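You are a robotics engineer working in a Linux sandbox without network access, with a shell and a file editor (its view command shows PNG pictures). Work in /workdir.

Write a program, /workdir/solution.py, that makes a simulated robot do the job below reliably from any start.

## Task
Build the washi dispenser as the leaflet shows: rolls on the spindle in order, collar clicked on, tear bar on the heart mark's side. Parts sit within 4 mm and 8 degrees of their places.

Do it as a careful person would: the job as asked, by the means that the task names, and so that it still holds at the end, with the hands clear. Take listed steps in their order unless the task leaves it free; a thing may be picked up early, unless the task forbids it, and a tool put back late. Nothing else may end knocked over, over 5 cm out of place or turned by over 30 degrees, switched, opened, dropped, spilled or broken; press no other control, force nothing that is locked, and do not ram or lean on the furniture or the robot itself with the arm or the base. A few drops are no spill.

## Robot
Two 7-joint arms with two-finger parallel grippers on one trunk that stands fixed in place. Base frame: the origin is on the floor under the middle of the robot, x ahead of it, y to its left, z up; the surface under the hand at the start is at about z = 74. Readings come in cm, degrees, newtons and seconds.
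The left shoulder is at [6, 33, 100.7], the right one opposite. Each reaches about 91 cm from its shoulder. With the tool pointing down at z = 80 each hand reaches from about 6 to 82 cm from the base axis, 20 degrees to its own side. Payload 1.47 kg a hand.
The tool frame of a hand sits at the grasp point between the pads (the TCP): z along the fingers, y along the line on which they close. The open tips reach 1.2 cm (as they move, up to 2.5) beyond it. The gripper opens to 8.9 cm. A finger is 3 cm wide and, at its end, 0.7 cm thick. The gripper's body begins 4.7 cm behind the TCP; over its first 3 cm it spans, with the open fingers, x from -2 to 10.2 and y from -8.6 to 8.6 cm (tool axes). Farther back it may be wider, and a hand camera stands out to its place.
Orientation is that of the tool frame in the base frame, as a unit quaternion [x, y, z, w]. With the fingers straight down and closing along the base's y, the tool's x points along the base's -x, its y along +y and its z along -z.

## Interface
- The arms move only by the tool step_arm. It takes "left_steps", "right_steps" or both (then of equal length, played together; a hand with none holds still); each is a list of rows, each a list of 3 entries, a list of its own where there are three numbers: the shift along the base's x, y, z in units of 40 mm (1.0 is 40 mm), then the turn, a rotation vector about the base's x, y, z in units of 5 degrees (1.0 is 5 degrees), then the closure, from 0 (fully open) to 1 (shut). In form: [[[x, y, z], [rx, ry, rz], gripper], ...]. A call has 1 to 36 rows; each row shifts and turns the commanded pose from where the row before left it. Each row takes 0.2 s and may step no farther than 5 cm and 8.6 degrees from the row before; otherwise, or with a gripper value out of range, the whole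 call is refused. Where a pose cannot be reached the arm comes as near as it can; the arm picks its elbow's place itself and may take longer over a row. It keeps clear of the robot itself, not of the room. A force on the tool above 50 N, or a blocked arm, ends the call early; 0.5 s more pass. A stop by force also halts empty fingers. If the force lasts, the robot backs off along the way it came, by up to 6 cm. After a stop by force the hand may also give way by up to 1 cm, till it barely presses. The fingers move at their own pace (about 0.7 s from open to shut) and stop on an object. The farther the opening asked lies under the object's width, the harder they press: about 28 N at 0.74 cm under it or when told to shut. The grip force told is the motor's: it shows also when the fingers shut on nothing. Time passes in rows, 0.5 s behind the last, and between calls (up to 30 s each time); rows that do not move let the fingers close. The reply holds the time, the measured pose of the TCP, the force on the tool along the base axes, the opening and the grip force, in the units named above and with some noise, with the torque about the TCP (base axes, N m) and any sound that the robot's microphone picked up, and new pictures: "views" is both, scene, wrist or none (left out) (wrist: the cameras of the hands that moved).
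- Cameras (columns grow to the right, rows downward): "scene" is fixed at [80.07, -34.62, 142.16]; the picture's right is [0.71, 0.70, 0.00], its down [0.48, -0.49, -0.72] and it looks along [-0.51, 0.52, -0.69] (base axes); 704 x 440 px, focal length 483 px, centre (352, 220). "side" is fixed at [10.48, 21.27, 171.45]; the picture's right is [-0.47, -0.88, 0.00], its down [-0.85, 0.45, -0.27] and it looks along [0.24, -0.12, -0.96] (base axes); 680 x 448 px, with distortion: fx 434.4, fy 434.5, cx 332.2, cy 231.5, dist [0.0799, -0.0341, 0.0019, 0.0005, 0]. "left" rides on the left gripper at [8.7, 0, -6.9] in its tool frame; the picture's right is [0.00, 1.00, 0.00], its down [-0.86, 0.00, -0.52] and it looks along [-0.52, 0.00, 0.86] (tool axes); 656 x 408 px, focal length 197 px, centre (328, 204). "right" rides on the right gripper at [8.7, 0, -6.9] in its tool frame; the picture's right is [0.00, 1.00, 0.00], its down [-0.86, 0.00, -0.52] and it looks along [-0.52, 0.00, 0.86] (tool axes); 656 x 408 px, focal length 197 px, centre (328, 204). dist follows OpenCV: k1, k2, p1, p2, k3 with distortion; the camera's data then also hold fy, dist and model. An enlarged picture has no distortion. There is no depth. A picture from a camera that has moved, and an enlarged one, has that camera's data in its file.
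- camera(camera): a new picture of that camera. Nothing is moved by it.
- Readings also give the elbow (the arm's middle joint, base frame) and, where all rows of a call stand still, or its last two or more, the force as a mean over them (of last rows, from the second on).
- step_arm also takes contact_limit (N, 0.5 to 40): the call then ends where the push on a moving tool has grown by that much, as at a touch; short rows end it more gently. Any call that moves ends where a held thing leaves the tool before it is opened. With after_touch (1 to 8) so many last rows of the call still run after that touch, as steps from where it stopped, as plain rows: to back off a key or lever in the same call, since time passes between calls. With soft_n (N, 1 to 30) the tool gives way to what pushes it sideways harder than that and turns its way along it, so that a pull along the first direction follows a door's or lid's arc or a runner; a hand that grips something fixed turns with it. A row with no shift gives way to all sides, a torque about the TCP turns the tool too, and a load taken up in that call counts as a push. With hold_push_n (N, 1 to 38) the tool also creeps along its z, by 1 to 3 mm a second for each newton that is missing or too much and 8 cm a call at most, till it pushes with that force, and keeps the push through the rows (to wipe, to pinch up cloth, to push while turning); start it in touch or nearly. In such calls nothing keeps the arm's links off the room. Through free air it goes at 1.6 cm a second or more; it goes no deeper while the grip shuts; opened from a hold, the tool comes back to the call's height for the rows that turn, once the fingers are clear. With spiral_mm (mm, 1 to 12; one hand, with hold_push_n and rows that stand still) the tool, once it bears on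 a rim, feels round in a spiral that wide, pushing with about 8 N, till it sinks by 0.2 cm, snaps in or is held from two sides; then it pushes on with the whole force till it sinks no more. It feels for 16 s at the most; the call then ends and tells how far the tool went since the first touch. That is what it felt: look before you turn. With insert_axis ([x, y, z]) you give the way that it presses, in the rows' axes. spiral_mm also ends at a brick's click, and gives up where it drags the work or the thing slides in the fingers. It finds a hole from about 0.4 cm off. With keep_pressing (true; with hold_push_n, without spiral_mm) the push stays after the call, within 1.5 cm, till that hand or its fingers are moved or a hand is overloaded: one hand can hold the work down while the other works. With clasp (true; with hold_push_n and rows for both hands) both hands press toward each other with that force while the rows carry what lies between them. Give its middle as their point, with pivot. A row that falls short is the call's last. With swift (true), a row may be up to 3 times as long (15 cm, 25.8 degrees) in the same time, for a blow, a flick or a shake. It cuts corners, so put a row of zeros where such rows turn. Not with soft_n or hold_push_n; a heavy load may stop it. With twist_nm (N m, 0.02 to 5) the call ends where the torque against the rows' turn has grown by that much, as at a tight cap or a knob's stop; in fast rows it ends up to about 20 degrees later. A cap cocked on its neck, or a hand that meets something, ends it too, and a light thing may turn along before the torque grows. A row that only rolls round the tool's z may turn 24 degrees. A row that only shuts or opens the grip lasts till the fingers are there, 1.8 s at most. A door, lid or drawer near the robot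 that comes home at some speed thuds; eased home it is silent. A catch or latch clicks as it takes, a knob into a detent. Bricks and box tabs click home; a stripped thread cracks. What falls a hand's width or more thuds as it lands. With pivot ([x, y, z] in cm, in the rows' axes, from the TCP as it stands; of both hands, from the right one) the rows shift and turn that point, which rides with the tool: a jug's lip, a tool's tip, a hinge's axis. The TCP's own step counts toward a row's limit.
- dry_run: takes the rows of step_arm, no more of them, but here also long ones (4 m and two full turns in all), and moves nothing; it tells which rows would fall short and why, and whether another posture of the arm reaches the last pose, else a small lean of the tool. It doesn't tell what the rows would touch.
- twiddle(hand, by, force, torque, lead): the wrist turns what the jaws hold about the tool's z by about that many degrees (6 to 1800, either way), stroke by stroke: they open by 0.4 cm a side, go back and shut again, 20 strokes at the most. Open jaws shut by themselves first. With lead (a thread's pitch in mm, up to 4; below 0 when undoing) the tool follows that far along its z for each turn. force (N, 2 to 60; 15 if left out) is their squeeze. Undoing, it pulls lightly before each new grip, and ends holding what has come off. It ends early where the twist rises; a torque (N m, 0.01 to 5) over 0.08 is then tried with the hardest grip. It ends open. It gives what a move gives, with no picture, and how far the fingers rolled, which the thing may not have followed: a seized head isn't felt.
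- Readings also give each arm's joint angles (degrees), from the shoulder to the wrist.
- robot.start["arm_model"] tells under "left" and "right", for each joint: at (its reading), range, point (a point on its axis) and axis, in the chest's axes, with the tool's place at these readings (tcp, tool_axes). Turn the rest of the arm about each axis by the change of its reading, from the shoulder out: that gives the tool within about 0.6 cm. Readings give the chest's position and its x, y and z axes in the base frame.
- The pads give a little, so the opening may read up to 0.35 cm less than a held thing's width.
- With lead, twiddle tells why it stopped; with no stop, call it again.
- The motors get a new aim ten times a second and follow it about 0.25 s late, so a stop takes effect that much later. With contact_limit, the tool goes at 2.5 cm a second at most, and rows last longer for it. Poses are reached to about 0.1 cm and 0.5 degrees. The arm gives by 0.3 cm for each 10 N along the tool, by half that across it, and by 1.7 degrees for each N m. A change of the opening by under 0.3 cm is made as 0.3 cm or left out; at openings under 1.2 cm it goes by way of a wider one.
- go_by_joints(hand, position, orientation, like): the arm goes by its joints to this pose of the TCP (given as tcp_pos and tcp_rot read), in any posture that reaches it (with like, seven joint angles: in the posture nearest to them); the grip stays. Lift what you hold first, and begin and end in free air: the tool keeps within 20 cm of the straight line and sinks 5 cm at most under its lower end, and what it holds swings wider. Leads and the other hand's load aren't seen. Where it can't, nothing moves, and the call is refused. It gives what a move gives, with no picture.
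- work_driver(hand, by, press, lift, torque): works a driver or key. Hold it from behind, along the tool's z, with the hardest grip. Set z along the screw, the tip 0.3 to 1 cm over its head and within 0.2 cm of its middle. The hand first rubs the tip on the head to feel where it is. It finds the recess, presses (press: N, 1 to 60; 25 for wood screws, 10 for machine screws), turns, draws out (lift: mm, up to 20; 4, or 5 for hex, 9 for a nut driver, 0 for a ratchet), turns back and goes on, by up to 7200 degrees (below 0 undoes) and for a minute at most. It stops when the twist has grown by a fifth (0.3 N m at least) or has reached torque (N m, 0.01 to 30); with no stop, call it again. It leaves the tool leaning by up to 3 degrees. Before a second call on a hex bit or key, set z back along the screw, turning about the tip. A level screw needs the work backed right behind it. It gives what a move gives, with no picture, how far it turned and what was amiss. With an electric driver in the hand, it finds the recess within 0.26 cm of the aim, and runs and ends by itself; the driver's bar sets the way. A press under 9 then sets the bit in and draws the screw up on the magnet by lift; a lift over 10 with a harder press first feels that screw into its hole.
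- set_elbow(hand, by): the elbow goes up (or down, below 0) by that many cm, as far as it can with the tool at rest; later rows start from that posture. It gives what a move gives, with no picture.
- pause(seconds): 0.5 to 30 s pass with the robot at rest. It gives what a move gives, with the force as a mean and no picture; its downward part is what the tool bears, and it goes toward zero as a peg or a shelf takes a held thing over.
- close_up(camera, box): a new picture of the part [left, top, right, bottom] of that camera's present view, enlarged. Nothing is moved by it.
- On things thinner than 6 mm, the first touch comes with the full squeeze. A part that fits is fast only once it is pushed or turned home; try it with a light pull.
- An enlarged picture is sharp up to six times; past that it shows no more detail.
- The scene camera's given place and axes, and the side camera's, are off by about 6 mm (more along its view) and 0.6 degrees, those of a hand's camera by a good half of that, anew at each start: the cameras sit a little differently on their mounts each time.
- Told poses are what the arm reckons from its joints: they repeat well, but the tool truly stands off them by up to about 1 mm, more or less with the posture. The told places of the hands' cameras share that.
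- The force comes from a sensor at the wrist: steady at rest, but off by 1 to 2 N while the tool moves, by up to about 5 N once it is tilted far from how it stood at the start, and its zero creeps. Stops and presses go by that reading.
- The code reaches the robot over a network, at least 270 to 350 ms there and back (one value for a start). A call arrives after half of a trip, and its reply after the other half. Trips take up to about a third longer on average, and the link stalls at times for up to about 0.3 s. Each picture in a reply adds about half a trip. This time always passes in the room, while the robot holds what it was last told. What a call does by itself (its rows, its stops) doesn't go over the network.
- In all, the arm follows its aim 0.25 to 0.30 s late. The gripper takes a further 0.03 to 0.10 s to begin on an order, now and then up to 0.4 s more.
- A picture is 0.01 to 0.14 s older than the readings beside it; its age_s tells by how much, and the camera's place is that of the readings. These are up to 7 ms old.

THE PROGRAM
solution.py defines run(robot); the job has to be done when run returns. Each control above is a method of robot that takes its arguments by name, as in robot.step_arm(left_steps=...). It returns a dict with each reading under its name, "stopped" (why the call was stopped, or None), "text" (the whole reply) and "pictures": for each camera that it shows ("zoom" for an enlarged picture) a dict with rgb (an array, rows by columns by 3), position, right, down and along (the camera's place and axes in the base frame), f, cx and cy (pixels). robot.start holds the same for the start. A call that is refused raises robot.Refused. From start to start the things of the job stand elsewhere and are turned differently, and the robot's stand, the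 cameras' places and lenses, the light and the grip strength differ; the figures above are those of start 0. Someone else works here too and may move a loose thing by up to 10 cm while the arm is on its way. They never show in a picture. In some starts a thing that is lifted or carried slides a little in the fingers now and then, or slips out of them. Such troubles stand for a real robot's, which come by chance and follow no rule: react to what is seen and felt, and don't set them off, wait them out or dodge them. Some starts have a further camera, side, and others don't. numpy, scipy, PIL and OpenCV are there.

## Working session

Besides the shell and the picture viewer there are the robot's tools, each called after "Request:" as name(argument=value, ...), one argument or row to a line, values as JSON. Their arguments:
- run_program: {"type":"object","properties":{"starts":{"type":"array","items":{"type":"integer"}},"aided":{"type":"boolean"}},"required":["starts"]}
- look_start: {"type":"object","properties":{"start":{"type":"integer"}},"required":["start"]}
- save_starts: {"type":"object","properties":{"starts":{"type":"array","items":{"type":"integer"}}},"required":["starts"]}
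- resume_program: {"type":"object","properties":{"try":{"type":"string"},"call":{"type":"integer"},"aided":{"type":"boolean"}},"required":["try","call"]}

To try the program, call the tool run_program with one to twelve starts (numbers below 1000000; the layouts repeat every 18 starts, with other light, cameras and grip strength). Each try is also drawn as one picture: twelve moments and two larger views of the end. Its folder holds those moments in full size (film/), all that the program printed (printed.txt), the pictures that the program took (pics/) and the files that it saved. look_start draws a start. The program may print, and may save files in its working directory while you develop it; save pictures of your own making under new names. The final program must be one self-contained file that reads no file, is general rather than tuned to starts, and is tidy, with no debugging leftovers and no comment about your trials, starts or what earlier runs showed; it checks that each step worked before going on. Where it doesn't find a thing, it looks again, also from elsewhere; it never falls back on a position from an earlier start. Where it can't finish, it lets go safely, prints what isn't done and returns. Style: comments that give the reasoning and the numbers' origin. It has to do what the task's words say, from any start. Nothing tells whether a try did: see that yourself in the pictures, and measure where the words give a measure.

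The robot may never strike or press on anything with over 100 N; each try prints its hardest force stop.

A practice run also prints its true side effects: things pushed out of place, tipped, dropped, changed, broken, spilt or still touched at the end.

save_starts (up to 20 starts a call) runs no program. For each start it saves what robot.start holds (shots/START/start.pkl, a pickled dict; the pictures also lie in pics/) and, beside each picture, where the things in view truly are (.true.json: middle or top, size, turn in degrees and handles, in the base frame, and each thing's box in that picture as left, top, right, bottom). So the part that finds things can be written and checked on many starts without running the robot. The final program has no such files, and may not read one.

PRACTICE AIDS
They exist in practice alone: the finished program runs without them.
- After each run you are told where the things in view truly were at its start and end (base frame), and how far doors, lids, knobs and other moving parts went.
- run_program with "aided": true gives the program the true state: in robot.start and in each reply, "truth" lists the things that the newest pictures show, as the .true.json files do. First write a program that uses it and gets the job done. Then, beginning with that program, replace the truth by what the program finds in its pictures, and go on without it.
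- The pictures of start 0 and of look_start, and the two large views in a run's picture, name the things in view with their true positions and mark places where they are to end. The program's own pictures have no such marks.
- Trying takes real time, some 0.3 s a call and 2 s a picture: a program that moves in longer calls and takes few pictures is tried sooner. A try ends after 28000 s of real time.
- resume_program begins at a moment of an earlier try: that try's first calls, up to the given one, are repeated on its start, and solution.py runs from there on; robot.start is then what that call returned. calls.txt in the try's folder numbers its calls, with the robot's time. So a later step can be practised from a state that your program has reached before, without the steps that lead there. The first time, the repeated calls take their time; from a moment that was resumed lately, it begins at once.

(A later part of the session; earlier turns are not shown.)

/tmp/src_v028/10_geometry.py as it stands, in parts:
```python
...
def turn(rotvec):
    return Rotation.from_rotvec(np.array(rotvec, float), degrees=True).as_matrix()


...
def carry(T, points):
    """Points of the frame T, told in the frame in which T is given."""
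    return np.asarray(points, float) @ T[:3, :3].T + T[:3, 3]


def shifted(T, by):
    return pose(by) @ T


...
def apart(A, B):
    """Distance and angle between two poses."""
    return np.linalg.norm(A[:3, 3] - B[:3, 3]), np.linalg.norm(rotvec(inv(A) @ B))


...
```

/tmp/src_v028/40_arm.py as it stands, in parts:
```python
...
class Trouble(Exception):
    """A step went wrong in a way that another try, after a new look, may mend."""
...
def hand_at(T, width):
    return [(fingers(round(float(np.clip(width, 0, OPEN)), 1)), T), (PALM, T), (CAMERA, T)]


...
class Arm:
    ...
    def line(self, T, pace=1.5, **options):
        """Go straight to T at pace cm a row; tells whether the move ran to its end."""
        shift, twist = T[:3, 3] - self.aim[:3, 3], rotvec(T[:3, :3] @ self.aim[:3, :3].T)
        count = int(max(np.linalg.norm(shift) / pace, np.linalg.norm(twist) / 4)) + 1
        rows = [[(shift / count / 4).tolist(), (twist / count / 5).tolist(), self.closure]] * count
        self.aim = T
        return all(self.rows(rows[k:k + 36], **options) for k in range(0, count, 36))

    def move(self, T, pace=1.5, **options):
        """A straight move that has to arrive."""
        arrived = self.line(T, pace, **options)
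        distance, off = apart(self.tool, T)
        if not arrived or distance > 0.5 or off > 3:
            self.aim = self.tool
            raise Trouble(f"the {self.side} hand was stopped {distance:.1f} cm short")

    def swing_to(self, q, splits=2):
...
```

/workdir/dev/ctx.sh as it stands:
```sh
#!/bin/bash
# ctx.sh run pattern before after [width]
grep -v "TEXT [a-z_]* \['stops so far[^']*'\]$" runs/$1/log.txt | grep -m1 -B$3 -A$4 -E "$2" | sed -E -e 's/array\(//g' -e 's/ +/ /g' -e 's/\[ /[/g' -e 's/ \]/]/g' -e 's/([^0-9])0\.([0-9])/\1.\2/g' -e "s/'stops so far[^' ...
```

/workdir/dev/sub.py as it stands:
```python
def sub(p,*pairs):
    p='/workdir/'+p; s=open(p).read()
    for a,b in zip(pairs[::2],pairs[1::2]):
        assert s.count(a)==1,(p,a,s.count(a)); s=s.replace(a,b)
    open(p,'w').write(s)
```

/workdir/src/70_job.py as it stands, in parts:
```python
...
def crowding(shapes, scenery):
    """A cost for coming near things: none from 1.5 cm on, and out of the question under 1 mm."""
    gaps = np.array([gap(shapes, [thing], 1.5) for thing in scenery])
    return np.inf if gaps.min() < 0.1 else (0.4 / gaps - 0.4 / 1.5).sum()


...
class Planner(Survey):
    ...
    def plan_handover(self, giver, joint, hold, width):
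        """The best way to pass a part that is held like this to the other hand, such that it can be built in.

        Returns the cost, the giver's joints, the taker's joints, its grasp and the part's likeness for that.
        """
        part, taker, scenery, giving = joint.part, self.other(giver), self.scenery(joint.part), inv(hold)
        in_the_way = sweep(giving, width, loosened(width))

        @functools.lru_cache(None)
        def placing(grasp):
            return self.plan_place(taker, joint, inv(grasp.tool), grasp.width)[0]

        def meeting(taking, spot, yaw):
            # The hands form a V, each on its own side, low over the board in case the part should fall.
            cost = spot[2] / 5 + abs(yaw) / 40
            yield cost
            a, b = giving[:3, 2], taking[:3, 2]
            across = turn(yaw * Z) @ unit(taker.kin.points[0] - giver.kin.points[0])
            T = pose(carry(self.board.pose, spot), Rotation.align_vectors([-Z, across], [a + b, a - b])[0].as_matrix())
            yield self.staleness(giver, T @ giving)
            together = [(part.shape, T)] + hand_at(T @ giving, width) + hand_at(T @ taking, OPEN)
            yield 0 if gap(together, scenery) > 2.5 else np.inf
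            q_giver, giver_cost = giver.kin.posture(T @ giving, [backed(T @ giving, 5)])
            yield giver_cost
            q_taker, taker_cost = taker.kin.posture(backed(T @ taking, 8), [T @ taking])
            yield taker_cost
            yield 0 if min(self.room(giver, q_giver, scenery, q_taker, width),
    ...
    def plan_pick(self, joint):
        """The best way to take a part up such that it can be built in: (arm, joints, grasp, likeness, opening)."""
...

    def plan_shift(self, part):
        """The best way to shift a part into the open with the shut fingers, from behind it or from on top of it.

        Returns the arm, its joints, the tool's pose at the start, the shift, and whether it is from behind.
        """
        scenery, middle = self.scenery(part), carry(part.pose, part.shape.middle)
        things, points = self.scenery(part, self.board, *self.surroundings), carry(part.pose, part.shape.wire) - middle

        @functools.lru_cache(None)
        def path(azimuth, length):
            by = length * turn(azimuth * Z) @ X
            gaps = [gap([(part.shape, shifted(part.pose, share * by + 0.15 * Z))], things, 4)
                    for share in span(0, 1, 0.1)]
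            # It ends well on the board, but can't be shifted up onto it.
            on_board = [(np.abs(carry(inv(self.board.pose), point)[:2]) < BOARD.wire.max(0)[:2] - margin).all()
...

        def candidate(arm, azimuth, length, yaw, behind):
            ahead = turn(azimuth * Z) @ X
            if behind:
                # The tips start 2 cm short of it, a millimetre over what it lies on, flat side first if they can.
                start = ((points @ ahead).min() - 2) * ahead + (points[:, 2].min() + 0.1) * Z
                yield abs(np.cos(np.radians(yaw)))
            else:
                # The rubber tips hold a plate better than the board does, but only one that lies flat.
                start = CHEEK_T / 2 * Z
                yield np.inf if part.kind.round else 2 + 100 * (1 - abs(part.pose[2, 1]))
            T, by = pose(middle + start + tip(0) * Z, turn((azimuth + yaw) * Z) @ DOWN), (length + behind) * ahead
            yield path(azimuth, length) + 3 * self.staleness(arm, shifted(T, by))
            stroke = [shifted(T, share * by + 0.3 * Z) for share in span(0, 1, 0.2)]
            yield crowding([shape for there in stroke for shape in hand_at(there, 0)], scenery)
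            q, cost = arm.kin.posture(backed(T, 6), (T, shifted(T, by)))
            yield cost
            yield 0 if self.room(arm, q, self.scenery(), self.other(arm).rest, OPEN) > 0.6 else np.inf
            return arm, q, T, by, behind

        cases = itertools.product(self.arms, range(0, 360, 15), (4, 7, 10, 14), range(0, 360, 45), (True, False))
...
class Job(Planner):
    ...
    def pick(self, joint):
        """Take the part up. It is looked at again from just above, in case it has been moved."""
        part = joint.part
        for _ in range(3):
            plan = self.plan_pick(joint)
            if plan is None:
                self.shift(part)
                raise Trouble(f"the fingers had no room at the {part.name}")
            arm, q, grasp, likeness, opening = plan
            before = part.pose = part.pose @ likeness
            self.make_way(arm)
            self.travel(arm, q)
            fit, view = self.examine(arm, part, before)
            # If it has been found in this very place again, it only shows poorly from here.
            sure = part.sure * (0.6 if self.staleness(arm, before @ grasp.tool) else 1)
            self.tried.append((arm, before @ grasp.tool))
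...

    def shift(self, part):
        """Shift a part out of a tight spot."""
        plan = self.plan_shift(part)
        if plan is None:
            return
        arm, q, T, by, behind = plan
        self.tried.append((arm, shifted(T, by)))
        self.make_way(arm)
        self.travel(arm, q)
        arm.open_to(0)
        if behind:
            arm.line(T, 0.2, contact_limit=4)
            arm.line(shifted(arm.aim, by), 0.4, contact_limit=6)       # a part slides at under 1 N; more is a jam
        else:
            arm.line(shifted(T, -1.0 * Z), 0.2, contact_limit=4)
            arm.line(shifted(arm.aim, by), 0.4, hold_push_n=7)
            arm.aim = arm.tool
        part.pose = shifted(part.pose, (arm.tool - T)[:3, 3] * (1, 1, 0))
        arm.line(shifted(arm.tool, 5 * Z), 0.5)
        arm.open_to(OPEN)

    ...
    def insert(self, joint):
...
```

Request:
run_program(
  starts=[422,440,458,433,451,435,453,430,431,432,434,436],
)

```text
start 422: the program ran to its end; ended at 792 s after 414 calls; force stops 0; side effects: none; picture: runs/033_start422/film.png
truly, at the start (base frame, cm): dispenser cheek middle [30.2, 26.4, 78.7], turned -90.0 degrees; dispenser cheek middle [36.2, 26.4, 78.7], turned -90.0 degrees; tear bar middle [45.7, 26.0, 76.5], turned -90.0 degrees; roll spindle middle [58.8, 26.8, 75.6], turned 8.0 degrees; washi roll middle [37.0, -14.6, 75.8], turned 60.0 degrees; washi roll middle [52.4, -14.5, 75.8], turned 177.0 degrees; washi roll middle [27.0, -18.7, 75.8], turned 120.0 degrees; washi roll middle [30.7, -4.6, 75.8], turned 152.0 degrees; washi roll middle [48.4, 6.7, 75.8], turned 15.0 degrees; spindle collar middle [48.8, -4.9, 75.6], turned 110.0 degrees; dispenser base middle [34.2, 7.0, 76.0], turned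 -90.0 degrees; dispenser kit board middle [39.2, 7.0, 75.4], turned -90.0 degrees; yellow t-shirt middle [61.4, 48.3, 77.7], its own corners (two of the hem, then the upper outer ends) [[62.8, 43.4, 74.5], [56.8, 45.2, 74.6], [52.7, 48.1, 74.5], [62.7, 51.8, 74.6]], the middle of its top edge [56.8, 46.5, 79.1], 18% lying open; t-shirt basket middle [60.2, 48.0, 77.2], turned 0.0 degrees
truly, at the end (base frame, cm): dispenser cheek middle [34.3, 12.5, 79.0], turned 0.0 degrees; dispenser cheek middle [34.3, 1.5, 79.0], turned 0.0 degrees; tear bar middle [31.2, 6.9, 80.3], turned -90.0 degrees; roll spindle middle [35.6, 7.0, 81.0], turned 0.0 degrees; washi roll middle [35.6, 10.2, 81.0], turned 180.0 degrees; washi roll middle [35.6, 8.4, 81.0], turned 180.0 degrees; washi roll middle [35.6, 6.9, 81.0], turned 180.0 degrees; washi roll middle [35.5, 5.4, 81.0], turned 180.0 degrees; washi roll middle [35.6, 3.9, 81.0], turned 180.0 degrees; spindle collar middle [35.6, 2.5, 81.0], turned 180.0 degrees; folded teal t-shirt middle [58.2, -33.4, 77.0], turned -89.0 degrees; dispenser base middle [34.2, 7.0, 76.0], turned -90.0 degrees; dispenser kit board middle [39.2, 7.0, 75.4], turned -90.0 degrees; folded teal t-shirt middle [58.8, -32.9, 75.0], turned -91.0 degrees
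the spindle is no longer where it was
The dispenser is built.

start 440: the program ran to its end; ended at 752 s after 380 calls; force stops 0; side effects: none; picture: runs/033_start440/film.png
truly, at the start (base frame, cm): dispenser cheek middle [30.2, 26.4, 78.7], turned -90.0 degrees; dispenser cheek middle [36.2, 26.4, 78.7], turned -90.0 degrees; tear bar middle [45.7, 26.0, 76.5], turned -90.0 degrees; roll spindle middle [58.8, 26.8, 75.6], turned 8.0 degrees; washi roll middle [37.0, -14.6, 75.8], turned 60.0 degrees; washi roll middle [52.4, -14.5, 75.8], turned 177.0 degrees; washi roll middle [27.0, -18.7, 75.8], turned 120.0 degrees; washi roll middle [30.7, -4.6, 75.8], turned 152.0 degrees; washi roll middle [48.4, 6.7, 75.8], turned 15.0 degrees; spindle collar middle [48.8, -4.9, 75.6], turned 110.0 degrees; dispenser base middle [34.2, 7.0, 76.0], turned -90.0 degrees; dispenser kit board middle [39.2, 7.0, 75.4], turned -90.0 degrees; yellow t-shirt middle [61.4, 48.3, 77.7], its own corners (two of the hem, then the upper outer ends) [[62.8, 43.4, 74.5], [56.8, 45.2, 74.6], [52.7, 48.1, 74.5], [62.7, 51.8, 74.6]], the middle of its top edge [56.8, 46.5, 79.1], 18% lying open; t-shirt basket middle [60.2, 48.0, 77.2], turned 0.0 degrees; folded teal t-shirt middle [58.2, -33.4, 77.0], turned -89.0 degrees; dispenser leaflet middle [73.4, 6.7, 87.3], turned -80.0 degrees
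truly, at the end (base frame, cm): dispenser cheek middle [34.3, 12.6, 79.0], turned 0.0 degrees; dispenser cheek middle [34.3, 1.5, 79.0], turned 0.0 degrees; tear bar middle [31.2, 7.1, 80.3], turned -90.0 degrees; roll spindle middle [35.6, 7.0, 81.0], turned 0.0 degrees; washi roll middle [35.6, 10.1, 81.0], turned -180.0 degrees; washi roll middle [35.6, 8.4, 81.0], turned -180.0 degrees; washi roll middle [35.6, 6.9, 81.0], turned -180.0 degrees; washi roll middle [35.6, 5.3, 81.0], turned -180.0 degrees; washi roll middle [35.7, 3.8, 81.0], turned 0.0 degrees; spindle collar middle [35.6, 2.5, 81.0], turned -180.0 degrees; folded teal t-shirt middle [58.2, -33.4, 77.0], turned -89.0 degrees; dispenser base middle [34.2, 7.1, 76.0], turned -90.0 degrees; dispenser kit board middle [39.2, 7.0, 75.4], turned -90.0 degrees; folded teal t-shirt middle [58.8, -32.9, 75.0], turned -91.0 degrees
The dispenser is built.

start 458: the program ran to its end; ended at 768 s after 380 calls; force stops 0; side effects: none; picture: runs/033_start458/film.png
truly, at the start (base frame, cm): dispenser cheek middle [30.2, 26.4, 78.7], turned -90.0 degrees; dispenser cheek middle [36.2, 26.4, 78.7], turned -90.0 degrees; tear bar middle [45.7, 26.0, 76.5], turned -90.0 degrees; roll spindle middle [58.8, 26.8, 75.6], turned 8.0 degrees; washi roll middle [37.0, -14.6, 75.8], turned 60.0 degrees; washi roll middle [52.4, -14.5, 75.8], turned 177.0 degrees; washi roll middle [27.0, -18.7, 75.8], turned 120.0 degrees; washi roll middle [30.7, -4.6, 75.8], turned 152.0 degrees; washi roll middle [48.4, 6.7, 75.8], turned 15.0 degrees; spindle collar middle [48.8, -4.9, 75.6], turned 110.0 degrees; dispenser kit board middle [39.2, 7.0, 75.4], turned -90.0 degrees; dispenser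 base middle [34.2, 7.0, 76.0], turned -90.0 degrees; yellow t-shirt middle [61.4, 48.3, 77.7], its own corners (two of the hem, then the upper outer ends) [[62.8, 43.4, 74.5], [56.8, 45.2, 74.6], [52.7, 48.1, 74.5], [62.7, 51.8, 74.6]], the middle of its top edge [56.8, 46.5, 79.1], 18% lying open; t-shirt basket middle [60.2, 48.0, 77.2], turned 0.0 degrees; dispenser leaflet middle [73.4, 6.7, 87.3], turned -80.0 degrees
truly, at the end (base frame, cm): dispenser cheek middle [34.3, 12.5, 79.0], turned 0.0 degrees; dispenser cheek middle [34.2, 1.4, 79.0], turned 0.0 degrees; tear bar middle [31.1, 7.0, 80.3], turned -90.0 degrees; roll spindle middle [35.5, 6.9, 81.0], turned 0.0 degrees; washi roll middle [35.5, 10.1, 81.0], turned 180.0 degrees; washi roll middle [35.6, 8.3, 81.0], turned 179.0 degrees; washi roll middle [35.6, 6.8, 81.0], turned 180.0 degrees; washi roll middle [35.5, 5.3, 81.0], turned 180.0 degrees; washi roll middle [35.5, 3.8, 81.0], turned 0.0 degrees; spindle collar middle [35.5, 2.4, 81.0], turned 180.0 degrees; folded teal t-shirt middle [58.2, -33.4, 77.0], turned -89.0 degrees; dispenser base middle [34.2, 7.0, 76.0], turned -90.0 degrees; dispenser kit board middle [39.2, 7.0, 75.4], turned -90.0 degrees; folded teal t-shirt middle [58.8, -32.9, 75.0], turned -91.0 degrees
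The dispenser is built.

start 433: the program ran to its end; ended at 790 s after 396 calls; force stops 0; side effects: none; picture: runs/033_start433/film.png
truly, at the start (base frame, cm): dispenser cheek middle [45.2, 21.4, 78.7], turned -90.0 degrees; dispenser cheek middle [51.2, 21.4, 78.7], turned -90.0 degrees; tear bar middle [60.7, 21.0, 76.5], turned -90.0 degrees; roll spindle middle [76.7, -17.4, 75.6], turned -140.0 degrees; washi roll middle [62.5, -19.9, 75.8], turned 98.0 degrees; washi roll middle [46.0, -11.4, 75.8], turned -104.0 degrees; washi roll middle [65.9, 1.9, 75.8], turned 8.0 degrees; washi roll middle [58.8, 1.7, 75.8], turned -7.0 degrees; washi roll middle [39.9, 5.5, 75.8], turned 29.0 degrees; spindle collar middle [46.5, -24.1, 75.6], turned 116.0 degrees; dispenser base middle [49.2, 2.0, 76.0], turned -90.0 degrees; dispenser kit board middle [54.2, 2.0, 75.4], turned -90.0 degrees
truly, at the end (base frame, cm): dispenser cheek middle [49.3, 7.6, 79.0], turned 0.0 degrees; dispenser cheek middle [49.3, -3.5, 79.0], turned 0.0 degrees; tear bar middle [46.2, 1.9, 80.3], turned -90.0 degrees; roll spindle middle [50.6, 2.0, 81.0], turned 0.0 degrees; washi roll middle [50.6, 5.2, 81.0], turned 0.0 degrees; washi roll middle [50.6, 3.4, 81.0], turned -180.0 degrees; washi roll middle [50.6, 1.9, 81.0], turned 0.0 degrees; washi roll middle [50.6, 0.4, 81.0], turned -180.0 degrees; washi roll middle [50.6, -1.1, 81.0], turned 0.0 degrees; spindle collar middle [50.6, -2.5, 81.0], turned -180.0 degrees
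The dispenser is built.

start 451: the program ran to its end; ended at 792 s after 405 calls; force stops 0; side effects: none; picture: runs/033_start451/film.png
truly, at the start (base frame, cm): dispenser cheek middle [45.2, 21.4, 78.7], turned -90.0 degrees; dispenser cheek middle [51.2, 21.4, 78.7], turned -90.0 degrees; tear bar middle [60.7, 21.0, 76.5], turned -90.0 degrees; roll spindle middle [76.7, -17.4, 75.6], turned -140.0 degrees; washi roll middle [62.5, -19.9, 75.8], turned 98.0 degrees; washi roll middle [46.0, -11.4, 75.8], turned -104.0 degrees; washi roll middle [65.9, 1.9, 75.8], turned 7.0 degrees; washi roll middle [58.8, 1.7, 75.8], turned -7.0 degrees; washi roll middle [39.9, 5.5, 75.8], turned 29.0 degrees; spindle collar middle [46.5, -24.1, 75.6], turned 115.0 degrees; dispenser base middle [49.2, 2.0, 76.0], turned -90.0 degrees; dispenser kit board middle [54.2, 2.0, 75.4], turned -90.0 degrees
truly, at the end (base frame, cm): dispenser cheek middle [49.3, 7.6, 79.0], turned 0.0 degrees; dispenser cheek middle [49.3, -3.5, 79.0], turned 0.0 degrees; tear bar middle [46.2, 2.0, 80.3], turned -90.0 degrees; roll spindle middle [50.6, 2.0, 81.0], turned 0.0 degrees; washi roll middle [50.6, 5.2, 81.0], turned 0.0 degrees; washi roll middle [50.6, 3.4, 81.0], turned -179.0 degrees; washi roll middle [50.6, 1.9, 81.0], turned 1.0 degrees; washi roll middle [50.6, 0.4, 81.0], turned -179.0 degrees; washi roll middle [50.6, -1.1, 81.0], turned 1.0 degrees; spindle collar middle [50.6, -2.5, 81.0], turned -180.0 degrees
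The dispenser is built.

start 435: the program ran to its end; ended at 735 s after 369 calls; force stops 0; side effects: none; picture: runs/033_start435/film.png
truly, at the start (base frame, cm): dispenser cheek middle [45.2, 16.4, 78.7], turned -90.0 degrees; dispenser cheek middle [51.2, 16.4, 78.7], turned -90.0 degrees; tear bar middle [60.7, 16.0, 76.5], turned -90.0 degrees; roll spindle middle [69.8, -24.9, 80.5], turned -163.0 degrees; washi roll middle [38.6, -31.4, 75.3], turned -53.0 degrees; washi roll middle [48.5, -25.0, 75.8], turned -29.0 degrees; washi roll middle [47.7, -17.4, 75.8], turned 119.0 degrees; washi roll middle [56.5, -19.5, 75.8], turned 124.0 degrees; washi roll middle [38.0, -10.2, 75.4], turned 151.0 degrees; spindle collar middle [61.4, -0.6, 75.6], turned -23.0 degrees; dispenser base middle [49.2, -3.0, 76.0], turned -90.0 degrees; dispenser kit board middle [54.2, -3.0, 75.4], turned -90.0 degrees
truly, at the end (base frame, cm): dispenser cheek middle [49.3, 2.6, 79.0], turned 0.0 degrees; dispenser cheek middle [49.3, -8.5, 79.0], turned 0.0 degrees; tear bar middle [46.1, -3.1, 80.3], turned -90.0 degrees; roll spindle middle [50.5, -3.0, 81.0], turned -180.0 degrees; washi roll middle [50.5, 0.1, 81.0], turned 0.0 degrees; washi roll middle [50.5, -1.6, 81.0], turned 0.0 degrees; washi roll middle [50.5, -3.1, 81.0], turned 0.0 degrees; washi roll middle [50.5, -4.6, 81.0], turned -180.0 degrees; washi roll middle [50.5, -6.2, 81.0], turned -180.0 degrees; spindle collar middle [50.5, -7.5, 81.0], turned -180.0 degrees
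The dispenser is built.

start 453: the program ran to its end; ended at 889 s after 428 calls; force stops 0; side effects: none; picture: runs/033_start453/film.png
truly, at the start (base frame, cm): dispenser cheek middle [45.2, 16.4, 78.7], turned -90.0 degrees; dispenser cheek middle [51.2, 16.4, 78.7], turned -90.0 degrees; tear bar middle [60.7, 16.0, 76.5], turned -90.0 degrees; roll spindle middle [69.8, -24.9, 80.5], turned -163.0 degrees; washi roll middle [38.6, -31.4, 75.3], turned -53.0 degrees; washi roll middle [48.5, -25.0, 75.8], turned -29.0 degrees; washi roll middle [47.7, -17.4, 75.8], turned 119.0 degrees; washi roll middle [56.5, -19.5, 75.8], turned 124.0 degrees; washi roll middle [38.0, -10.2, 75.4], turned 151.0 degrees; spindle collar middle [61.4, -0.6, 75.6], turned -23.0 degrees; dispenser base middle [49.2, -3.0, 76.0], turned -90.0 degrees; dispenser kit board middle [54.2, -3.0, 75.4], turned -90.0 degrees
truly, at the end (base frame, cm): dispenser cheek middle [49.3, 2.5, 79.0], turned 0.0 degrees; dispenser cheek middle [49.3, -8.5, 79.0], turned 0.0 degrees; tear bar middle [46.2, -3.0, 80.3], turned -90.0 degrees; roll spindle middle [50.6, -3.0, 81.0], turned -180.0 degrees; washi roll middle [50.5, 0.1, 81.0], turned 1.0 degrees; washi roll middle [50.6, -1.4, 81.0], turned 1.0 degrees; washi roll middle [50.6, -3.1, 81.0], turned -179.0 degrees; washi roll middle [50.6, -4.6, 81.0], turned 0.0 degrees; washi roll middle [50.6, -6.1, 81.0], turned -179.0 degrees; spindle collar middle [50.6, -7.5, 81.0], turned -180.0 degrees
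the fingers closed to 2.8 cm on the collar
the left hand was stopped 0.6 cm short
The dispenser is built.

start 430: the program ran to its end; ended at 779 s after 376 calls; force stops 0; side effects: none; picture: runs/033_start430/film.png
truly, at the start (base frame, cm): dispenser cheek middle [35.2, 21.4, 78.7], turned -90.0 degrees; dispenser cheek middle [41.2, 21.4, 78.7], turned -90.0 degrees; tear bar middle [50.7, 21.0, 76.5], turned -90.0 degrees; roll spindle middle [28.6, -22.7, 80.5], turned -100.0 degrees; washi roll middle [58.4, -10.8, 75.8], turned -101.0 degrees; washi roll middle [28.0, 3.4, 75.4], turned 89.0 degrees; washi roll middle [45.7, -19.7, 75.8], turned 10.0 degrees; washi roll middle [60.4, -3.6, 75.4], turned 79.0 degrees; washi roll middle [36.2, -22.5, 75.8], turned -174.0 degrees; spindle collar middle [50.4, 2.6, 75.6], turned 75.0 degrees; dispenser base middle [39.2, 2.0, 76.0], turned -90.0 degrees; dispenser kit board middle [44.2, 2.0, 75.4], turned -90.0 degrees; folded teal t-shirt middle [63.2, -38.4, 77.0], turned -89.0 degrees; folded teal t-shirt middle [63.8, -37.8, 75.0], turned -91.0 degrees
truly, at the end (base frame, cm): dispenser cheek middle [39.3, 7.5, 79.0], turned 0.0 degrees; dispenser cheek middle [39.3, -3.5, 79.0], turned 0.0 degrees; tear bar middle [36.2, 1.9, 80.3], turned -90.0 degrees; roll spindle middle [40.6, 2.0, 81.0], turned 0.0 degrees; washi roll middle [40.5, 5.1, 81.0], turned 0.0 degrees; washi roll middle [40.5, 3.4, 81.0], turned 0.0 degrees; washi roll middle [40.6, 1.9, 81.0], turned 0.0 degrees; washi roll middle [40.6, 0.3, 81.0], turned -180.0 degrees; washi roll middle [40.6, -1.2, 81.0], turned -180.0 degrees; spindle collar middle [40.6, -2.5, 81.0], turned 0.0 degrees
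The dispenser is built.

start 431: the program ran to its end; ended at 747 s after 373 calls; force stops 0; side effects: none; picture: runs/033_start431/film.png
truly, at the start (base frame, cm): dispenser cheek middle [40.2, 26.4, 78.7], turned -90.0 degrees; dispenser cheek middle [46.2, 26.4, 78.7], turned -90.0 degrees; tear bar middle [55.7, 26.0, 76.5], turned -90.0 degrees; roll spindle middle [59.4, 32.8, 76.7], turned -123.0 degrees; washi roll middle [35.8, -19.4, 75.8], turned -57.0 degrees; washi roll middle [45.9, -14.6, 75.8], turned -54.0 degrees; washi roll middle [38.4, -9.0, 75.8], turned -59.0 degrees; washi roll middle [54.7, 5.9, 75.8], turned 80.0 degrees; washi roll middle [53.5, -3.6, 75.8], turned 104.0 degrees; spindle collar middle [60.5, -8.2, 75.6], turned -132.0 degrees; dispenser base middle [44.2, 7.0, 76.0], turned -90.0 degrees; dispenser kit board middle [49.2, 7.0, 75.4], turned -90.0 degrees; dispenser leaflet middle [80.4, 10.6, 87.3], turned -86.0 degrees
truly, at the end (base frame, cm): dispenser cheek middle [44.3, 12.5, 79.0], turned 0.0 degrees; dispenser cheek middle [44.3, 1.4, 79.0], turned 0.0 degrees; tear bar middle [41.3, 6.9, 80.3], turned -90.0 degrees; roll spindle middle [45.7, 7.0, 81.0], turned -180.0 degrees; washi roll middle [45.7, 10.1, 81.0], turned 0.0 degrees; washi roll middle [45.7, 8.3, 81.0], turned 0.0 degrees; washi roll middle [45.7, 6.8, 81.0], turned 0.0 degrees; washi roll middle [45.7, 5.3, 81.0], turned -180.0 degrees; washi roll middle [45.7, 3.8, 81.0], turned -180.0 degrees; spindle collar middle [45.7, 2.4, 81.0], turned -180.0 degrees; dispenser base middle [44.2, 7.0, 76.0], turned -90.0 degrees
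The dispenser is built.

start 432: the program ran to its end; ended at 880 s after 417 calls; force stops 0; side effects: none; picture: runs/033_start432/film.png
truly, at the start (base frame, cm): dispenser cheek middle [30.2, 31.4, 78.7], turned -90.0 degrees; dispenser cheek middle [36.2, 31.4, 78.7], turned -90.0 degrees; tear bar middle [45.7, 31.0, 76.5], turned -90.0 degrees; roll spindle middle [47.1, 18.9, 76.7], turned -54.0 degrees; washi roll middle [27.4, -0.7, 75.8], turned 68.0 degrees; washi roll middle [41.9, -12.3, 75.8], turned 45.0 degrees; washi roll middle [54.1, 17.2, 75.8], turned -68.0 degrees; washi roll middle [51.7, -11.3, 75.8], turned 38.0 degrees; washi roll middle [29.5, -14.0, 75.8], turned 162.0 degrees; spindle collar middle [53.6, 0.7, 75.6], turned 45.0 degrees; yellow t-shirt middle [61.4, 53.3, 77.7], its own corners (two of the hem, then the upper outer ends) [[62.8, 48.4, 74.5], [56.8, 50.2, 74.6], [52.7, 53.1, 74.5], [62.7, 56.8, 74.6]], the middle of its top edge [56.8, 51.5, 79.1], 18% lying open; t-shirt basket middle [60.2, 53.0, 77.2], turned 0.0 degrees; dispenser base middle [34.2, 12.0, 76.0], turned -90.0 degrees; dispenser kit board middle [39.2, 12.0, 75.4], turned -90.0 degrees; dispenser leaflet middle [71.3, 11.1, 87.3], turned -86.0 degrees; folded teal t-shirt middle [58.2, -28.4, 77.0], turned -89.0 degrees
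truly, at the end (base frame, cm): dispenser cheek middle [34.5, 17.6, 79.0], turned -1.0 degrees; dispenser cheek middle [34.3, 6.5, 79.0], turned 0.0 degrees; tear bar middle [31.3, 12.0, 80.3], turned -91.0 degrees; roll spindle middle [35.7, 12.0, 81.0], turned -1.0 degrees; washi roll middle [35.8, 15.1, 81.0], turned 179.0 degrees; washi roll middle [35.7, 13.3, 81.0], turned 179.0 degrees; washi roll middle [35.7, 11.8, 81.0], turned -1.0 degrees; washi roll middle [35.7, 10.3, 81.0], turned -1.0 degrees; washi roll middle [35.7, 8.8, 81.0], turned 179.0 degrees; spindle collar middle [35.6, 7.5, 81.0], turned 179.0 degrees; dispenser base middle [34.3, 12.1, 76.0], turned -91.0 degrees; dispenser kit board middle [39.2, 12.0, 75.4], turned -90.0 degrees; folded teal t-shirt middle [58.2, -28.4, 77.0], turned -89.0 degrees; folded teal t-shirt middle [58.8, -27.9, 75.0], turned -91.0 degrees
The dispenser is built.

start 434: the program ran to its end; ended at 777 s after 412 calls; force stops 0; side effects: none; picture: runs/033_start434/film.png
truly, at the start (base frame, cm): dispenser cheek middle [40.2, 16.4, 78.7], turned -90.0 degrees; dispenser cheek middle [46.2, 16.4, 78.7], turned -90.0 degrees; tear bar middle [55.7, 16.0, 76.5], turned -90.0 degrees; roll spindle middle [48.7, 9.2, 77.2], turned 141.0 degrees; washi roll middle [33.3, -13.4, 75.5], turned 127.0 degrees; washi roll middle [55.4, -26.3, 75.8], turned 124.0 degrees; washi roll middle [64.7, 0.2, 75.6], turned 50.0 degrees; washi roll middle [63.0, -15.7, 75.8], turned 82.0 degrees; washi roll middle [55.9, 0.7, 75.8], turned 136.0 degrees; spindle collar middle [53.4, -6.8, 75.6], turned -81.0 degrees; dispenser base middle [44.2, -3.0, 76.0], turned -90.0 degrees; dispenser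 kit board middle [49.2, -3.0, 75.4], turned -90.0 degrees
truly, at the end (base frame, cm): dispenser cheek middle [44.3, 2.5, 79.0], turned 0.0 degrees; dispenser cheek middle [44.3, -8.6, 79.0], turned 0.0 degrees; tear bar middle [41.3, -3.0, 80.3], turned -90.0 degrees; roll spindle middle [45.6, -3.0, 81.0], turned 0.0 degrees; washi roll middle [45.7, 0.2, 81.0], turned 180.0 degrees; washi roll middle [45.7, -1.3, 81.0], turned 180.0 degrees; washi roll middle [45.6, -3.1, 81.0], turned 0.0 degrees; washi roll middle [45.6, -4.6, 81.0], turned 0.0 degrees; washi roll middle [45.6, -6.1, 81.0], turned 0.0 degrees; spindle collar middle [45.6, -7.5, 81.0], turned 180.0 degrees
the collar has left the fingers
The dispenser is built.

start 436: the program ran to its end; ended at 1044 s after 511 calls; force stops 0; side effects: none; picture: runs/033_start436/film.png
truly, at the start (base frame, cm): dispenser cheek middle [30.2, 21.4, 78.7], turned -90.0 degrees; dispenser cheek middle [36.2, 21.4, 78.7], turned -90.0 degrees; tear bar middle [45.7, 21.0, 76.5], turned -90.0 degrees; roll spindle middle [41.2, 5.4, 76.7], turned 6.0 degrees; washi roll middle [27.9, -25.9, 75.8], turned 40.0 degrees; washi roll middle [36.0, -19.7, 75.8], turned 47.0 degrees; washi roll middle [52.3, -9.3, 75.8], turned 104.0 degrees; washi roll middle [32.7, -9.3, 75.8], turned 76.0 degrees; washi roll middle [23.7, -7.4, 75.7], turned -8.0 degrees; spindle collar middle [44.5, 5.5, 75.6], turned 20.0 degrees; dispenser kit board middle [39.2, 2.0, 75.4], turned -90.0 degrees; dispenser base middle [34.2, 2.0, 76.0], turned -90.0 degrees; folded teal t-shirt middle [58.2, -38.4, 77.0], turned -89.0 degrees; folded teal t-shirt middle [58.8, -37.8, 75.0], turned -91.0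 degrees; dispenser leaflet middle [71.1, 7.2, 87.3], turned -100.0 degrees; yellow t-shirt middle [61.3, 43.3, 77.7], its own corners (two of the hem, then the upper outer ends) [[62.8, 38.5, 74.5], [56.8, 40.2, 74.6], [52.6, 43.1, 74.5], [62.6, 46.8, 74.6]], the middle of its top edge [56.8, 41.5, 79.1], 18% lying open
truly, at the end (base frame, cm): dispenser cheek middle [34.2, 7.5, 79.0], turned 1.0 degrees; dispenser cheek middle [34.3, -3.6, 79.0], turned 1.0 degrees; tear bar middle [31.1, 1.9, 80.3], turned -89.0 degrees; roll spindle middle [35.6, 1.9, 81.0], turned 1.0 degrees; washi roll middle [35.6, 5.1, 81.0], turned -179.0 degrees; washi roll middle [35.6, 3.5, 81.0], turned -179.0 degrees; washi roll middle [35.6, 1.8, 81.0], turned -179.0 degrees; washi roll middle [35.6, 0.3, 81.0], turned -179.0 degrees; washi roll middle [35.6, -1.2, 81.0], turned 1.0 degrees; spindle collar middle [35.6, -2.6, 81.0], turned 1.0 degrees; folded teal t-shirt middle [58.2, -38.4, 77.0], turned -89.0 degrees; folded teal t-shirt middle [58.8, -37.8, 75.0], turned -91.0 degrees; yellow t-shirt middle [61.3, 43.3, 77.7], its own corners (two of the hem, then the upper outer ends) [[62.8, 38.5, 74.5], [56.8, 40.2, 74.6], [52.6, 43.1, 74.5], [62.6, 46.8, 74.6]], the middle of its top edge [56.8, 41.5, 79.1], 18% lying open
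the fingers had no room at the spindle
the fingers had no room at the spindle
the fingers had no room at the spindle
the fingers had no room at the spindle
the fingers had no room at the spindle
The dispenser is built.
```

```bash
cd /workdir; grep -n "PLAN\|TROUBLE\|RECOG spindle\|RECOG collar\| line \|push" runs/033_start436/log.txt | head -48 | cut -c1-200; echo; grep -n "PLAN spindle\|RECOG spindle\|RECOG collar" runs/032_start418/log.txt | head -5 | cut -c1-200;  dev/ctx.sh 033_start453 "TROUBLE the left" 5 0 200; grep -n "LOWER\|push" runs/033_start432/log.txt | cut -c1-170
```

```text
60:[59s #40] RECOG collar [44.48  5.45 75.59] [ 0. -0.  1.] [0. 1. 0.]
63:[59s #41] RECOG spindle [41.15  5.27 76.72] [-0.07  1.   -0.06] [-1.   -0.07 -0.  ]
94:[101s #54] RECOG collar [44.61  5.56 75.6 ] [-0. -0.  1.] [0. 1. 0.]
101:[108s #57] RECOG spindle [41.22  5.31 76.69] [-0.06  1.   -0.06] [-1.   -0.06 -0.  ]
104:[108s #57] PLAN none spindle [41.22  5.31 76.69] [-74.55  69.82  70.25] 8.9s
105:[108s #57] PLAND spindle right [41.22 13.72 77.54] [-0. -5.  0.] True 4.9s
111:[130s #62]   line right [41.22 13.72 77.54] err [ 0.03 -0.05 -0.03] [ 0.34  0.23 -0.11] F [0.1, -0.1, 0.2] w 0.0 
112:[133s #63]   line right [41.22  8.72 77.54] err [ 0.07  0.08 -0.02] [ 0.46  0.11 -0.11] F [0.2, 0.1, 0.3] w 0.0 
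113:[136s #64]   line right [41.29  8.8  82.52] err [0.05 0.09 0.06] [ 0.57  0.11 -0.  ] F [0.3, 0.1, 0.1] w 0.0 
115:[139s #66] TROUBLE the fingers had no room at the spindle
116:[146s #69]   line right [41.36  8.92 91.51] err [-0.01  0.13  0.02] [ 0.57 -0.    0.11] F [0.5, 0.0, 0.4] w 8.9 
144:[151s #81] RECOG collar [44.49  5.52 75.85] [-0.03 -0.15  0.99] [-0.    0.99  0.15]
146:[151s #82] RECOG spindle [41.27  0.87 76.7 ] [-0.1   0.99 -0.05] [-1.  -0.1  0. ]
147:[151s #82] PLAN none spindle [41.27  0.87 76.7 ] [-75.74  68.81  71.73] 3.8s
148:[151s #82] PLAND spindle left [41.27 -7.53 77.55] [0. 5. 0.] True 2.2s
152:[180s #86]   line left [41.27 -7.53 77.55] err [ 0.03 -0.02 -0.03] [ 0.23 -0.23  0.  ] F [-0.3, -0.3, 0.1] w 0.0 
153:[184s #87]   line left [41.27 -2.53 77.55] err [ 0.    0.01 -0.04] [ 0.11 -0.34  0.  ] F [-0.4, -0.4, 0.1] w 0.0 
154:[186s #88]   line left [41.27 -2.52 82.51] err [-0.04 -0.04  0.  ] [ 0.11 -0.46 -0.  ] F [0.0, -0.4, -0.1] w 0.0 
156:[190s #90] TROUBLE the fingers had no room at the spindle
157:[195s #92]   line left [41.24 -2.56 91.5 ] err [ 0.02 -0.03  0.09] [ 0.11 -0.46 -0.  ] F [-0.1, -0.4, 0.0] w 8.9 
185:[201s #105] RECOG collar [44.51  5.47 75.77] [-0.03 -0.09  1.  ] [-0.    1.    0.09]
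187:[201s #106] RECOG spindle [41.23  5.19 76.7 ] [-0.12  0.99 -0.06] [-0.99 -0.12  0.  ]
188:[201s #106] PLAN none spindle [41.23  5.19 76.7 ] [-76.93  68.3   72.65] 6.5s
189:[201s #106] PLAND spindle right [41.23 13.58 77.54] [-0. -5.  0.] True 2.1s
195:[231s #111]   line right [41.23 13.58 77.54] err [-0.    0.05 -0.01] [ 0.23  0.23 -0.11] F [0.7, -0.2, 0.5] w 0.0 
196:[235s #112]   line right [41.23  8.58 77.54] err [ 0.08  0.08 -0.  ] [ 0.34  0.11 -0.23] F [0.5, 0.1, 0.2] w 0.0 
197:[238s #113]   line right [41.31  8.66 82.54] err [0.06 0.1  0.02] [ 0.34  0.11 -0.  ] F [0.6, -0.4, 0.2] w 0.0 
199:[241s #115] TROUBLE the fingers had no room at the spindle
200:[248s #118]   line right [41.37  8.77 91.54] err [-0.02  0.15 -0.07] [ 0.   -0.    0.11] F [0.6, -0.1, 0.4] w 8.9 
228:[254s #130] RECOG collar [44.47  5.48 75.61] [-0.   -0.01  1.  ] [0.   1.   0.01]
230:[254s #131] RECOG spindle [41.55  0.82 76.69] [-0.2   0.98 -0.06] [-0.98 -0.2   0.01]
231:[254s #131] PLAN none spindle [41.55  0.82 76.69] [-80.07  65.95  76.08] 3.9s
232:[254s #131] PLAND spindle left [41.55 -7.53 77.54] [0. 5. 0.] True 2.7s
236:[284s #135]   line left [41.55 -7.53 77.54] err [0.03 0.01 0.15] [-0.11  0.34  0.11] F [-0.2, -0.2, 0.1] w 0.0 
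237:[288s #136]   line left [41.55 -2.53 77.54] err [ 0.02 -0.1   0.17] [-0.11  0.34  0.23] F [0.2, -0.7, 0.0] w 0.0 
238:[291s #137]   line left [41.57 -2.63 82.71] err [ 0.02 -0.06  0.17] [-0.12  0.34  0.  ] F [0.0, -0.6, 0.1] w 0.0 
240:[294s #139] TROUBLE the fingers had no room at the spindle
241:[300s #141]   line left [41.59 -2.69 91.85] err [-0.04 -0.01  0.09] [ 0.   -0.11  0.  ] F [-0.2, -0.4, 0.0] w 8.9 
269:[308s #154] RECOG collar [44.88  5.73 75.63] [-0.02 -0.01  1.  ] [0.   1.   0.01]
271:[308s #155] RECOG spindle [41.77  4.55 76.76] [-0.24  0.97 -0.03] [-0.97 -0.24  0.01]
277:[323s #158] RECOG spindle [41.69  4.43 76.7 ] [-0.24  0.97 -0.06] [-0.97 -0.24  0.01]
279:[323s #158] PLAN none spindle [41.69  4.43 76.7 ] [-81.94  64.74  77.79] 4.1s
280:[323s #158] PLAND spindle right [41.69 12.73 77.55] [-0. -5.  0.] True 1.8s
286:[345s #163]   line right [41.69 12.73 77.55] err [ 0.03  0.   -0.06] [0.   0.   0.28] F [-0.3, -1.5, 3.4] w 0.0 
287:[349s #164]   line right [41.69  7.73 77.55] err [ 0.06  0.08 -0.06] [0.   0.   0.18] F [2.9, 1.7, 2.2] w 0.0 
288:[352s #165]   line right [41.75  7.81 82.49] err [ 0.07  0.07 -0.23] [0.   0.   0.11] F [0.6, -0.2, 0.1] w 0.0 
290:[355s #167] TROUBLE the fingers had no room at the spindle
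291:[362s #170]   line right [41.81  7.88 91.23] err [-0.03 -0.03 -0.15] [ 0.04 -0.11  0.51] F [0.7, 0.1, 0.1] w 8.9 

68:[58s #47] RECOG spindle [41.06  5.32 76.69] [-0.07  1.   -0.06] [-0.9  -0.04  0.43]
123:[169s #74] RECOG spindle [41.19  5.34 76.71] [-0.08  0.99 -0.07] [-0.9  -0.04  0.43]
138:[175s #86] PLAN spindle left [   8.    4.    0.  143.   57.   50. -119.] w 0.8 G [ 1.84 -0.    6.55] [-0.82  0.   -0.57] open 1.6 3.4s
289:[435s #217] RECOG collar [44.51  5.5  75.62] [ 0.   -0.01  1.  ] [0.   1.   0.01]
298:[455s #221] RECOG collar [44.54  5.52 75.59] [-0. -0.  1.] [0. 1. 0.]
[790s #391] line left [46.14 -2.75 81.53] err [.02 -.09 1.96] [.23 -.21 .08] F [-.2, -.3, -.1] w .27 stopped in row 7 (
[808s #392] TEXT step_arm ['the left tool went since the first touch: [.01, .0, -.21]']
[808s #392] push {'hold_push_n': 10, 'spiral_mm': 2, 'insert_axis': [0, 0, -1]} [46.14 -2.86 83.26] [-1.4, -1.0, 7.8]
[808s #392] LOWER tear bar False height .0 off [.04 -.12 .93]
[809s #393] line left [46.1 -2.74 85.43] err [-.15 .15 -.54] [-.1 .27 -.09] F [.0, -.6, -1.1] w .27 
[809s #393] TROUBLE the left hand was stopped .6 cm short
134:[186s #83] LOWER spindle True height 0.0 off [ 0.02 -0.01  0.01]
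166:[246s #112] LOWER pink roll True height 3.5250000000000004 off [ 0.02  0.   -0.12]
197:[300s #140] LOWER teal roll False height 2.0363636363636366 off [ 0.05 -0.01  3.76]
222:[341s #159] LOWER teal roll True height 2.0363636363636366 off [ 0.05 -0.05 -0.18]
253:[396s #187] LOWER orange roll True height 0.5666666666666668 off [ 0.06  0.01 -0.04]
288:[461s #218] LOWER purple roll True height 0.0 off [ 0.07  0.03 -0.04]
323:[523s #249] LOWER black roll True height 0.0 off [-0.02 -0.03 -0.01]
353:[576s #276] LOWER collar True height 0.0 off [ 0.05 -0.03 -0.05]
367:[603s #291]   push {'hold_push_n': 25} [49.4   6.27 89.64] [-5.5, 2.9, 24.9]
398:[674s #316]   push {'hold_push_n': 12, 'spiral_mm': 2, 'insert_axis': [0, 0, -1]} [34.22  6.48 81.76] [2.9, -0.9, 7.7]
399:[674s #316] LOWER first cheek True height 0.0 off [ 0.07 -0.04  0.05]
429:[727s #343] LOWER second cheek True height 0.0 off [0.05 0.   0.09]
461:[793s #372] LOWER spindle True height 0.0 off [ 0.05  0.06 -0.19]
492:[846s #400] LOWER tear bar True height 0.0 off [ 0.03 -0.07  0.02]
```

```bash
cd /workdir; grep -n "plan_shift\|'shift'" dev/*.py | head; python3 - <<'E'
import sys; sys.path.insert(0,'dev')
from sub import sub
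sub('src/40_arm.py',
'''        """A straight move that has to arrive."""
        arrived = self.line(T, pace, **options)
        distance, off = apart(self.tool, T)
        if not arrived or distance > 0.5 or off > 3:
            self.aim = self.tool
            raise Trouble(f"the {self.side} hand was stopped {distance:.1f} cm short")
''',
'''        """A straight move that has to arrive. After a push the robot's aim lies off the hand; that is made up for."""
        for _ in range(2):
            unstopped = self.line(T, pace, **options)
            distance, off = apart(self.tool, T)
            if unstopped and distance < 0.5 and off < 3:
                return
            self.aim = self.tool
            if not unstopped or distance > 1.2:
                break
        raise Trouble(f"the {self.side} hand was stopped {distance:.1f} cm short")
''')
sub('src/70_job.py',
'''    def plan_shift(self, part):''','''    def plan_shift(self, joint):''',
'''        scenery, middle = self.scenery(part), carry(part.pose, part.shape.middle)
''',
'''        part = joint.part
        scenery, middle = self.scenery(part), carry(part.pose, part.shape.middle)
''',
'''        def candidate(arm, azimuth, length, yaw, behind):
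''',
'''        @functools.lru_cache(None)
        def afterward(azimuth, length):
            """How hard it would be to take the part up at the end."""
            here, there = part.pose, shifted(part.pose, length * turn(azimuth * Z) @ X)
            part.pose = there
            _, _, grasp, likeness, opening = self.plan_pick(joint) or [None] * 5
            part.pose = here
            return min(crowding(hand_at(there @ likeness @ grasp.tool, opening), scenery), 8) if grasp else 12

        def candidate(arm, azimuth, length, yaw, behind):
''',
'''            return arm, q, T, by, behind
''',
'''            yield afterward(azimuth, length)
            return arm, q, T, by, behind
''',
"                self.shift(part)\n","                self.shift(joint)\n",
'''    def shift(self, part):
        """Shift a part out of a tight spot."""
        plan = self.plan_shift(part)
''',
'''    def shift(self, joint):
        """Shift a part out of a tight spot."""
        part, plan = joint.part, self.plan_shift(joint)
''')
E
grep -n "plan_shift" -A6 dev/tail.py; grep -n "RECOG\|BOARD" runs/033_start436/log.txt | head -30 | cut -c1-130
```

```text
dev/tail.py:110:@wrap(Planner,'plan_shift')
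110:@wrap(Planner,'plan_shift')
111-def _(old,s,part):
112-    t=time.time(); r=old(s,part); log('PLAND',part.name,*((r[0].side,r[2][:3,3],r[3],r[4]) if r else ()),f'{time.time()-t:.1f}s'); return r
113-@wrap(Workplace,'route')
114-def _(old,s,arm,goal,scenery):
115-    t=time.time(); w=old(s,arm,goal,scenery)
116-    if w is None: log('ROUTE none',arm.side,f'{time.time()-t:.1f}s')
33:[56s #26] BOARD [39.16  1.88 75.  ] [0.86 0.23]
37:[59s #28] RECOG first cheek [36.04 21.31 76.75] [0. 0. 1.] [ 1.    0.01 -0.  ]
39:[59s #29] RECOG second cheek [30.05 21.27 76.75] [0. 0. 1.] [ 1.    0.01 -0.  ]
41:[59s #30] RECOG tear bar [45.53 20.93 76.5 ] [-0. -0.  1.] [-1.   -0.01 -0.  ]
44:[59s #35] RECOG pink roll [52.36 -9.31 75.75] [ 0. -0.  1.] [0. 1. 0.]
47:[59s #36] RECOG pink roll [ 36.1  -19.85  75.75] [0. 0. 1.] [-0.  1. -0.]
50:[59s #37] RECOG pink roll [32.73 -9.45 75.75] [ 0. -0.  1.] [0. 1. 0.]
53:[59s #38] RECOG pink roll [ 28.02 -26.13  75.75] [0. 0. 1.] [-0.  1. -0.]
56:[59s #39] RECOG black roll [23.76 -7.64 75.64] [-0.48 -0.    0.88] [ 0. -1. -0.]
60:[59s #40] RECOG collar [44.48  5.45 75.59] [ 0. -0.  1.] [0. 1. 0.]
63:[59s #41] RECOG spindle [41.15  5.27 76.72] [-0.07  1.   -0.06] [-1.   -0.07 -0.  ]
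69:[84s #44] RECOG orange roll [52.38 -9.23 75.74] [-0. -0.  1.] [0. 1. 0.]
74:[87s #46] RECOG teal roll [ 36.1  -19.69  75.76] [-0. -0.  1.] [-0.  1.  0.]
79:[90s #48] RECOG purple roll [32.78 -9.26 75.74] [-0. -0.  1.] [0. 1. 0.]
84:[93s #50] RECOG pink roll [ 28.01 -25.88  75.74] [-0. -0.  1.] [-0.  1.  0.]
89:[97s #52] RECOG black roll [23.86 -7.45 75.65] [-0.48  0.    0.88] [-0. -1.  0.]
94:[101s #54] RECOG collar [44.61  5.56 75.6 ] [-0. -0.  1.] [0. 1. 0.]
101:[108s #57] RECOG spindle [41.22  5.31 76.69] [-0.06  1.   -0.06] [-1.   -0.06 -0.  ]
121:[151s #72] BOARD [39.14  1.92 75.  ] [0.04 0.01]
123:[151s #73] RECOG first cheek [36.04 21.34 76.75] [0. 0. 1.] [ 1.    0.01 -0.  ]
125:[151s #74] RECOG second cheek [30.03 21.3  76.75] [ 0. -0.  1.] [ 1.    0.01 -0.  ]
127:[151s #75] RECOG tear bar [45.52 20.59 76.5 ] [-0.    0.04  1.  ] [-1. -0. -0.]
129:[151s #76] RECOG pink roll [ 28.01 -26.11  75.75] [0. 0. 1.] [-0.  1. -0.]
132:[151s #77] RECOG teal roll [ 36.09 -19.85  75.74] [0. 0. 1.] [-0.  1. -0.]
135:[151s #78] RECOG orange roll [52.35 -9.31 75.74] [ 0. -0.  1.] [-0.  1.  0.]
138:[151s #79] RECOG purple roll [32.72 -9.44 75.75] [ 0. -0.  1.] [0. 1. 0.]
141:[151s #80] RECOG black roll [23.76 -7.63 75.65] [-0.48 -0.    0.88] [ 0. -1. -0.]
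144:[151s #81] RECOG collar [44.49  5.52 75.85] [-0.03 -0.15  0.99] [-0.    0.99  0.15]
146:[151s #82] RECOG spindle [41.27  0.87 76.7 ] [-0.1   0.99 -0.05] [-1.  -0.1  0. ]
160:[198s #95] BOARD [39.18  1.9  75.  ] [0.04 0.01]
```

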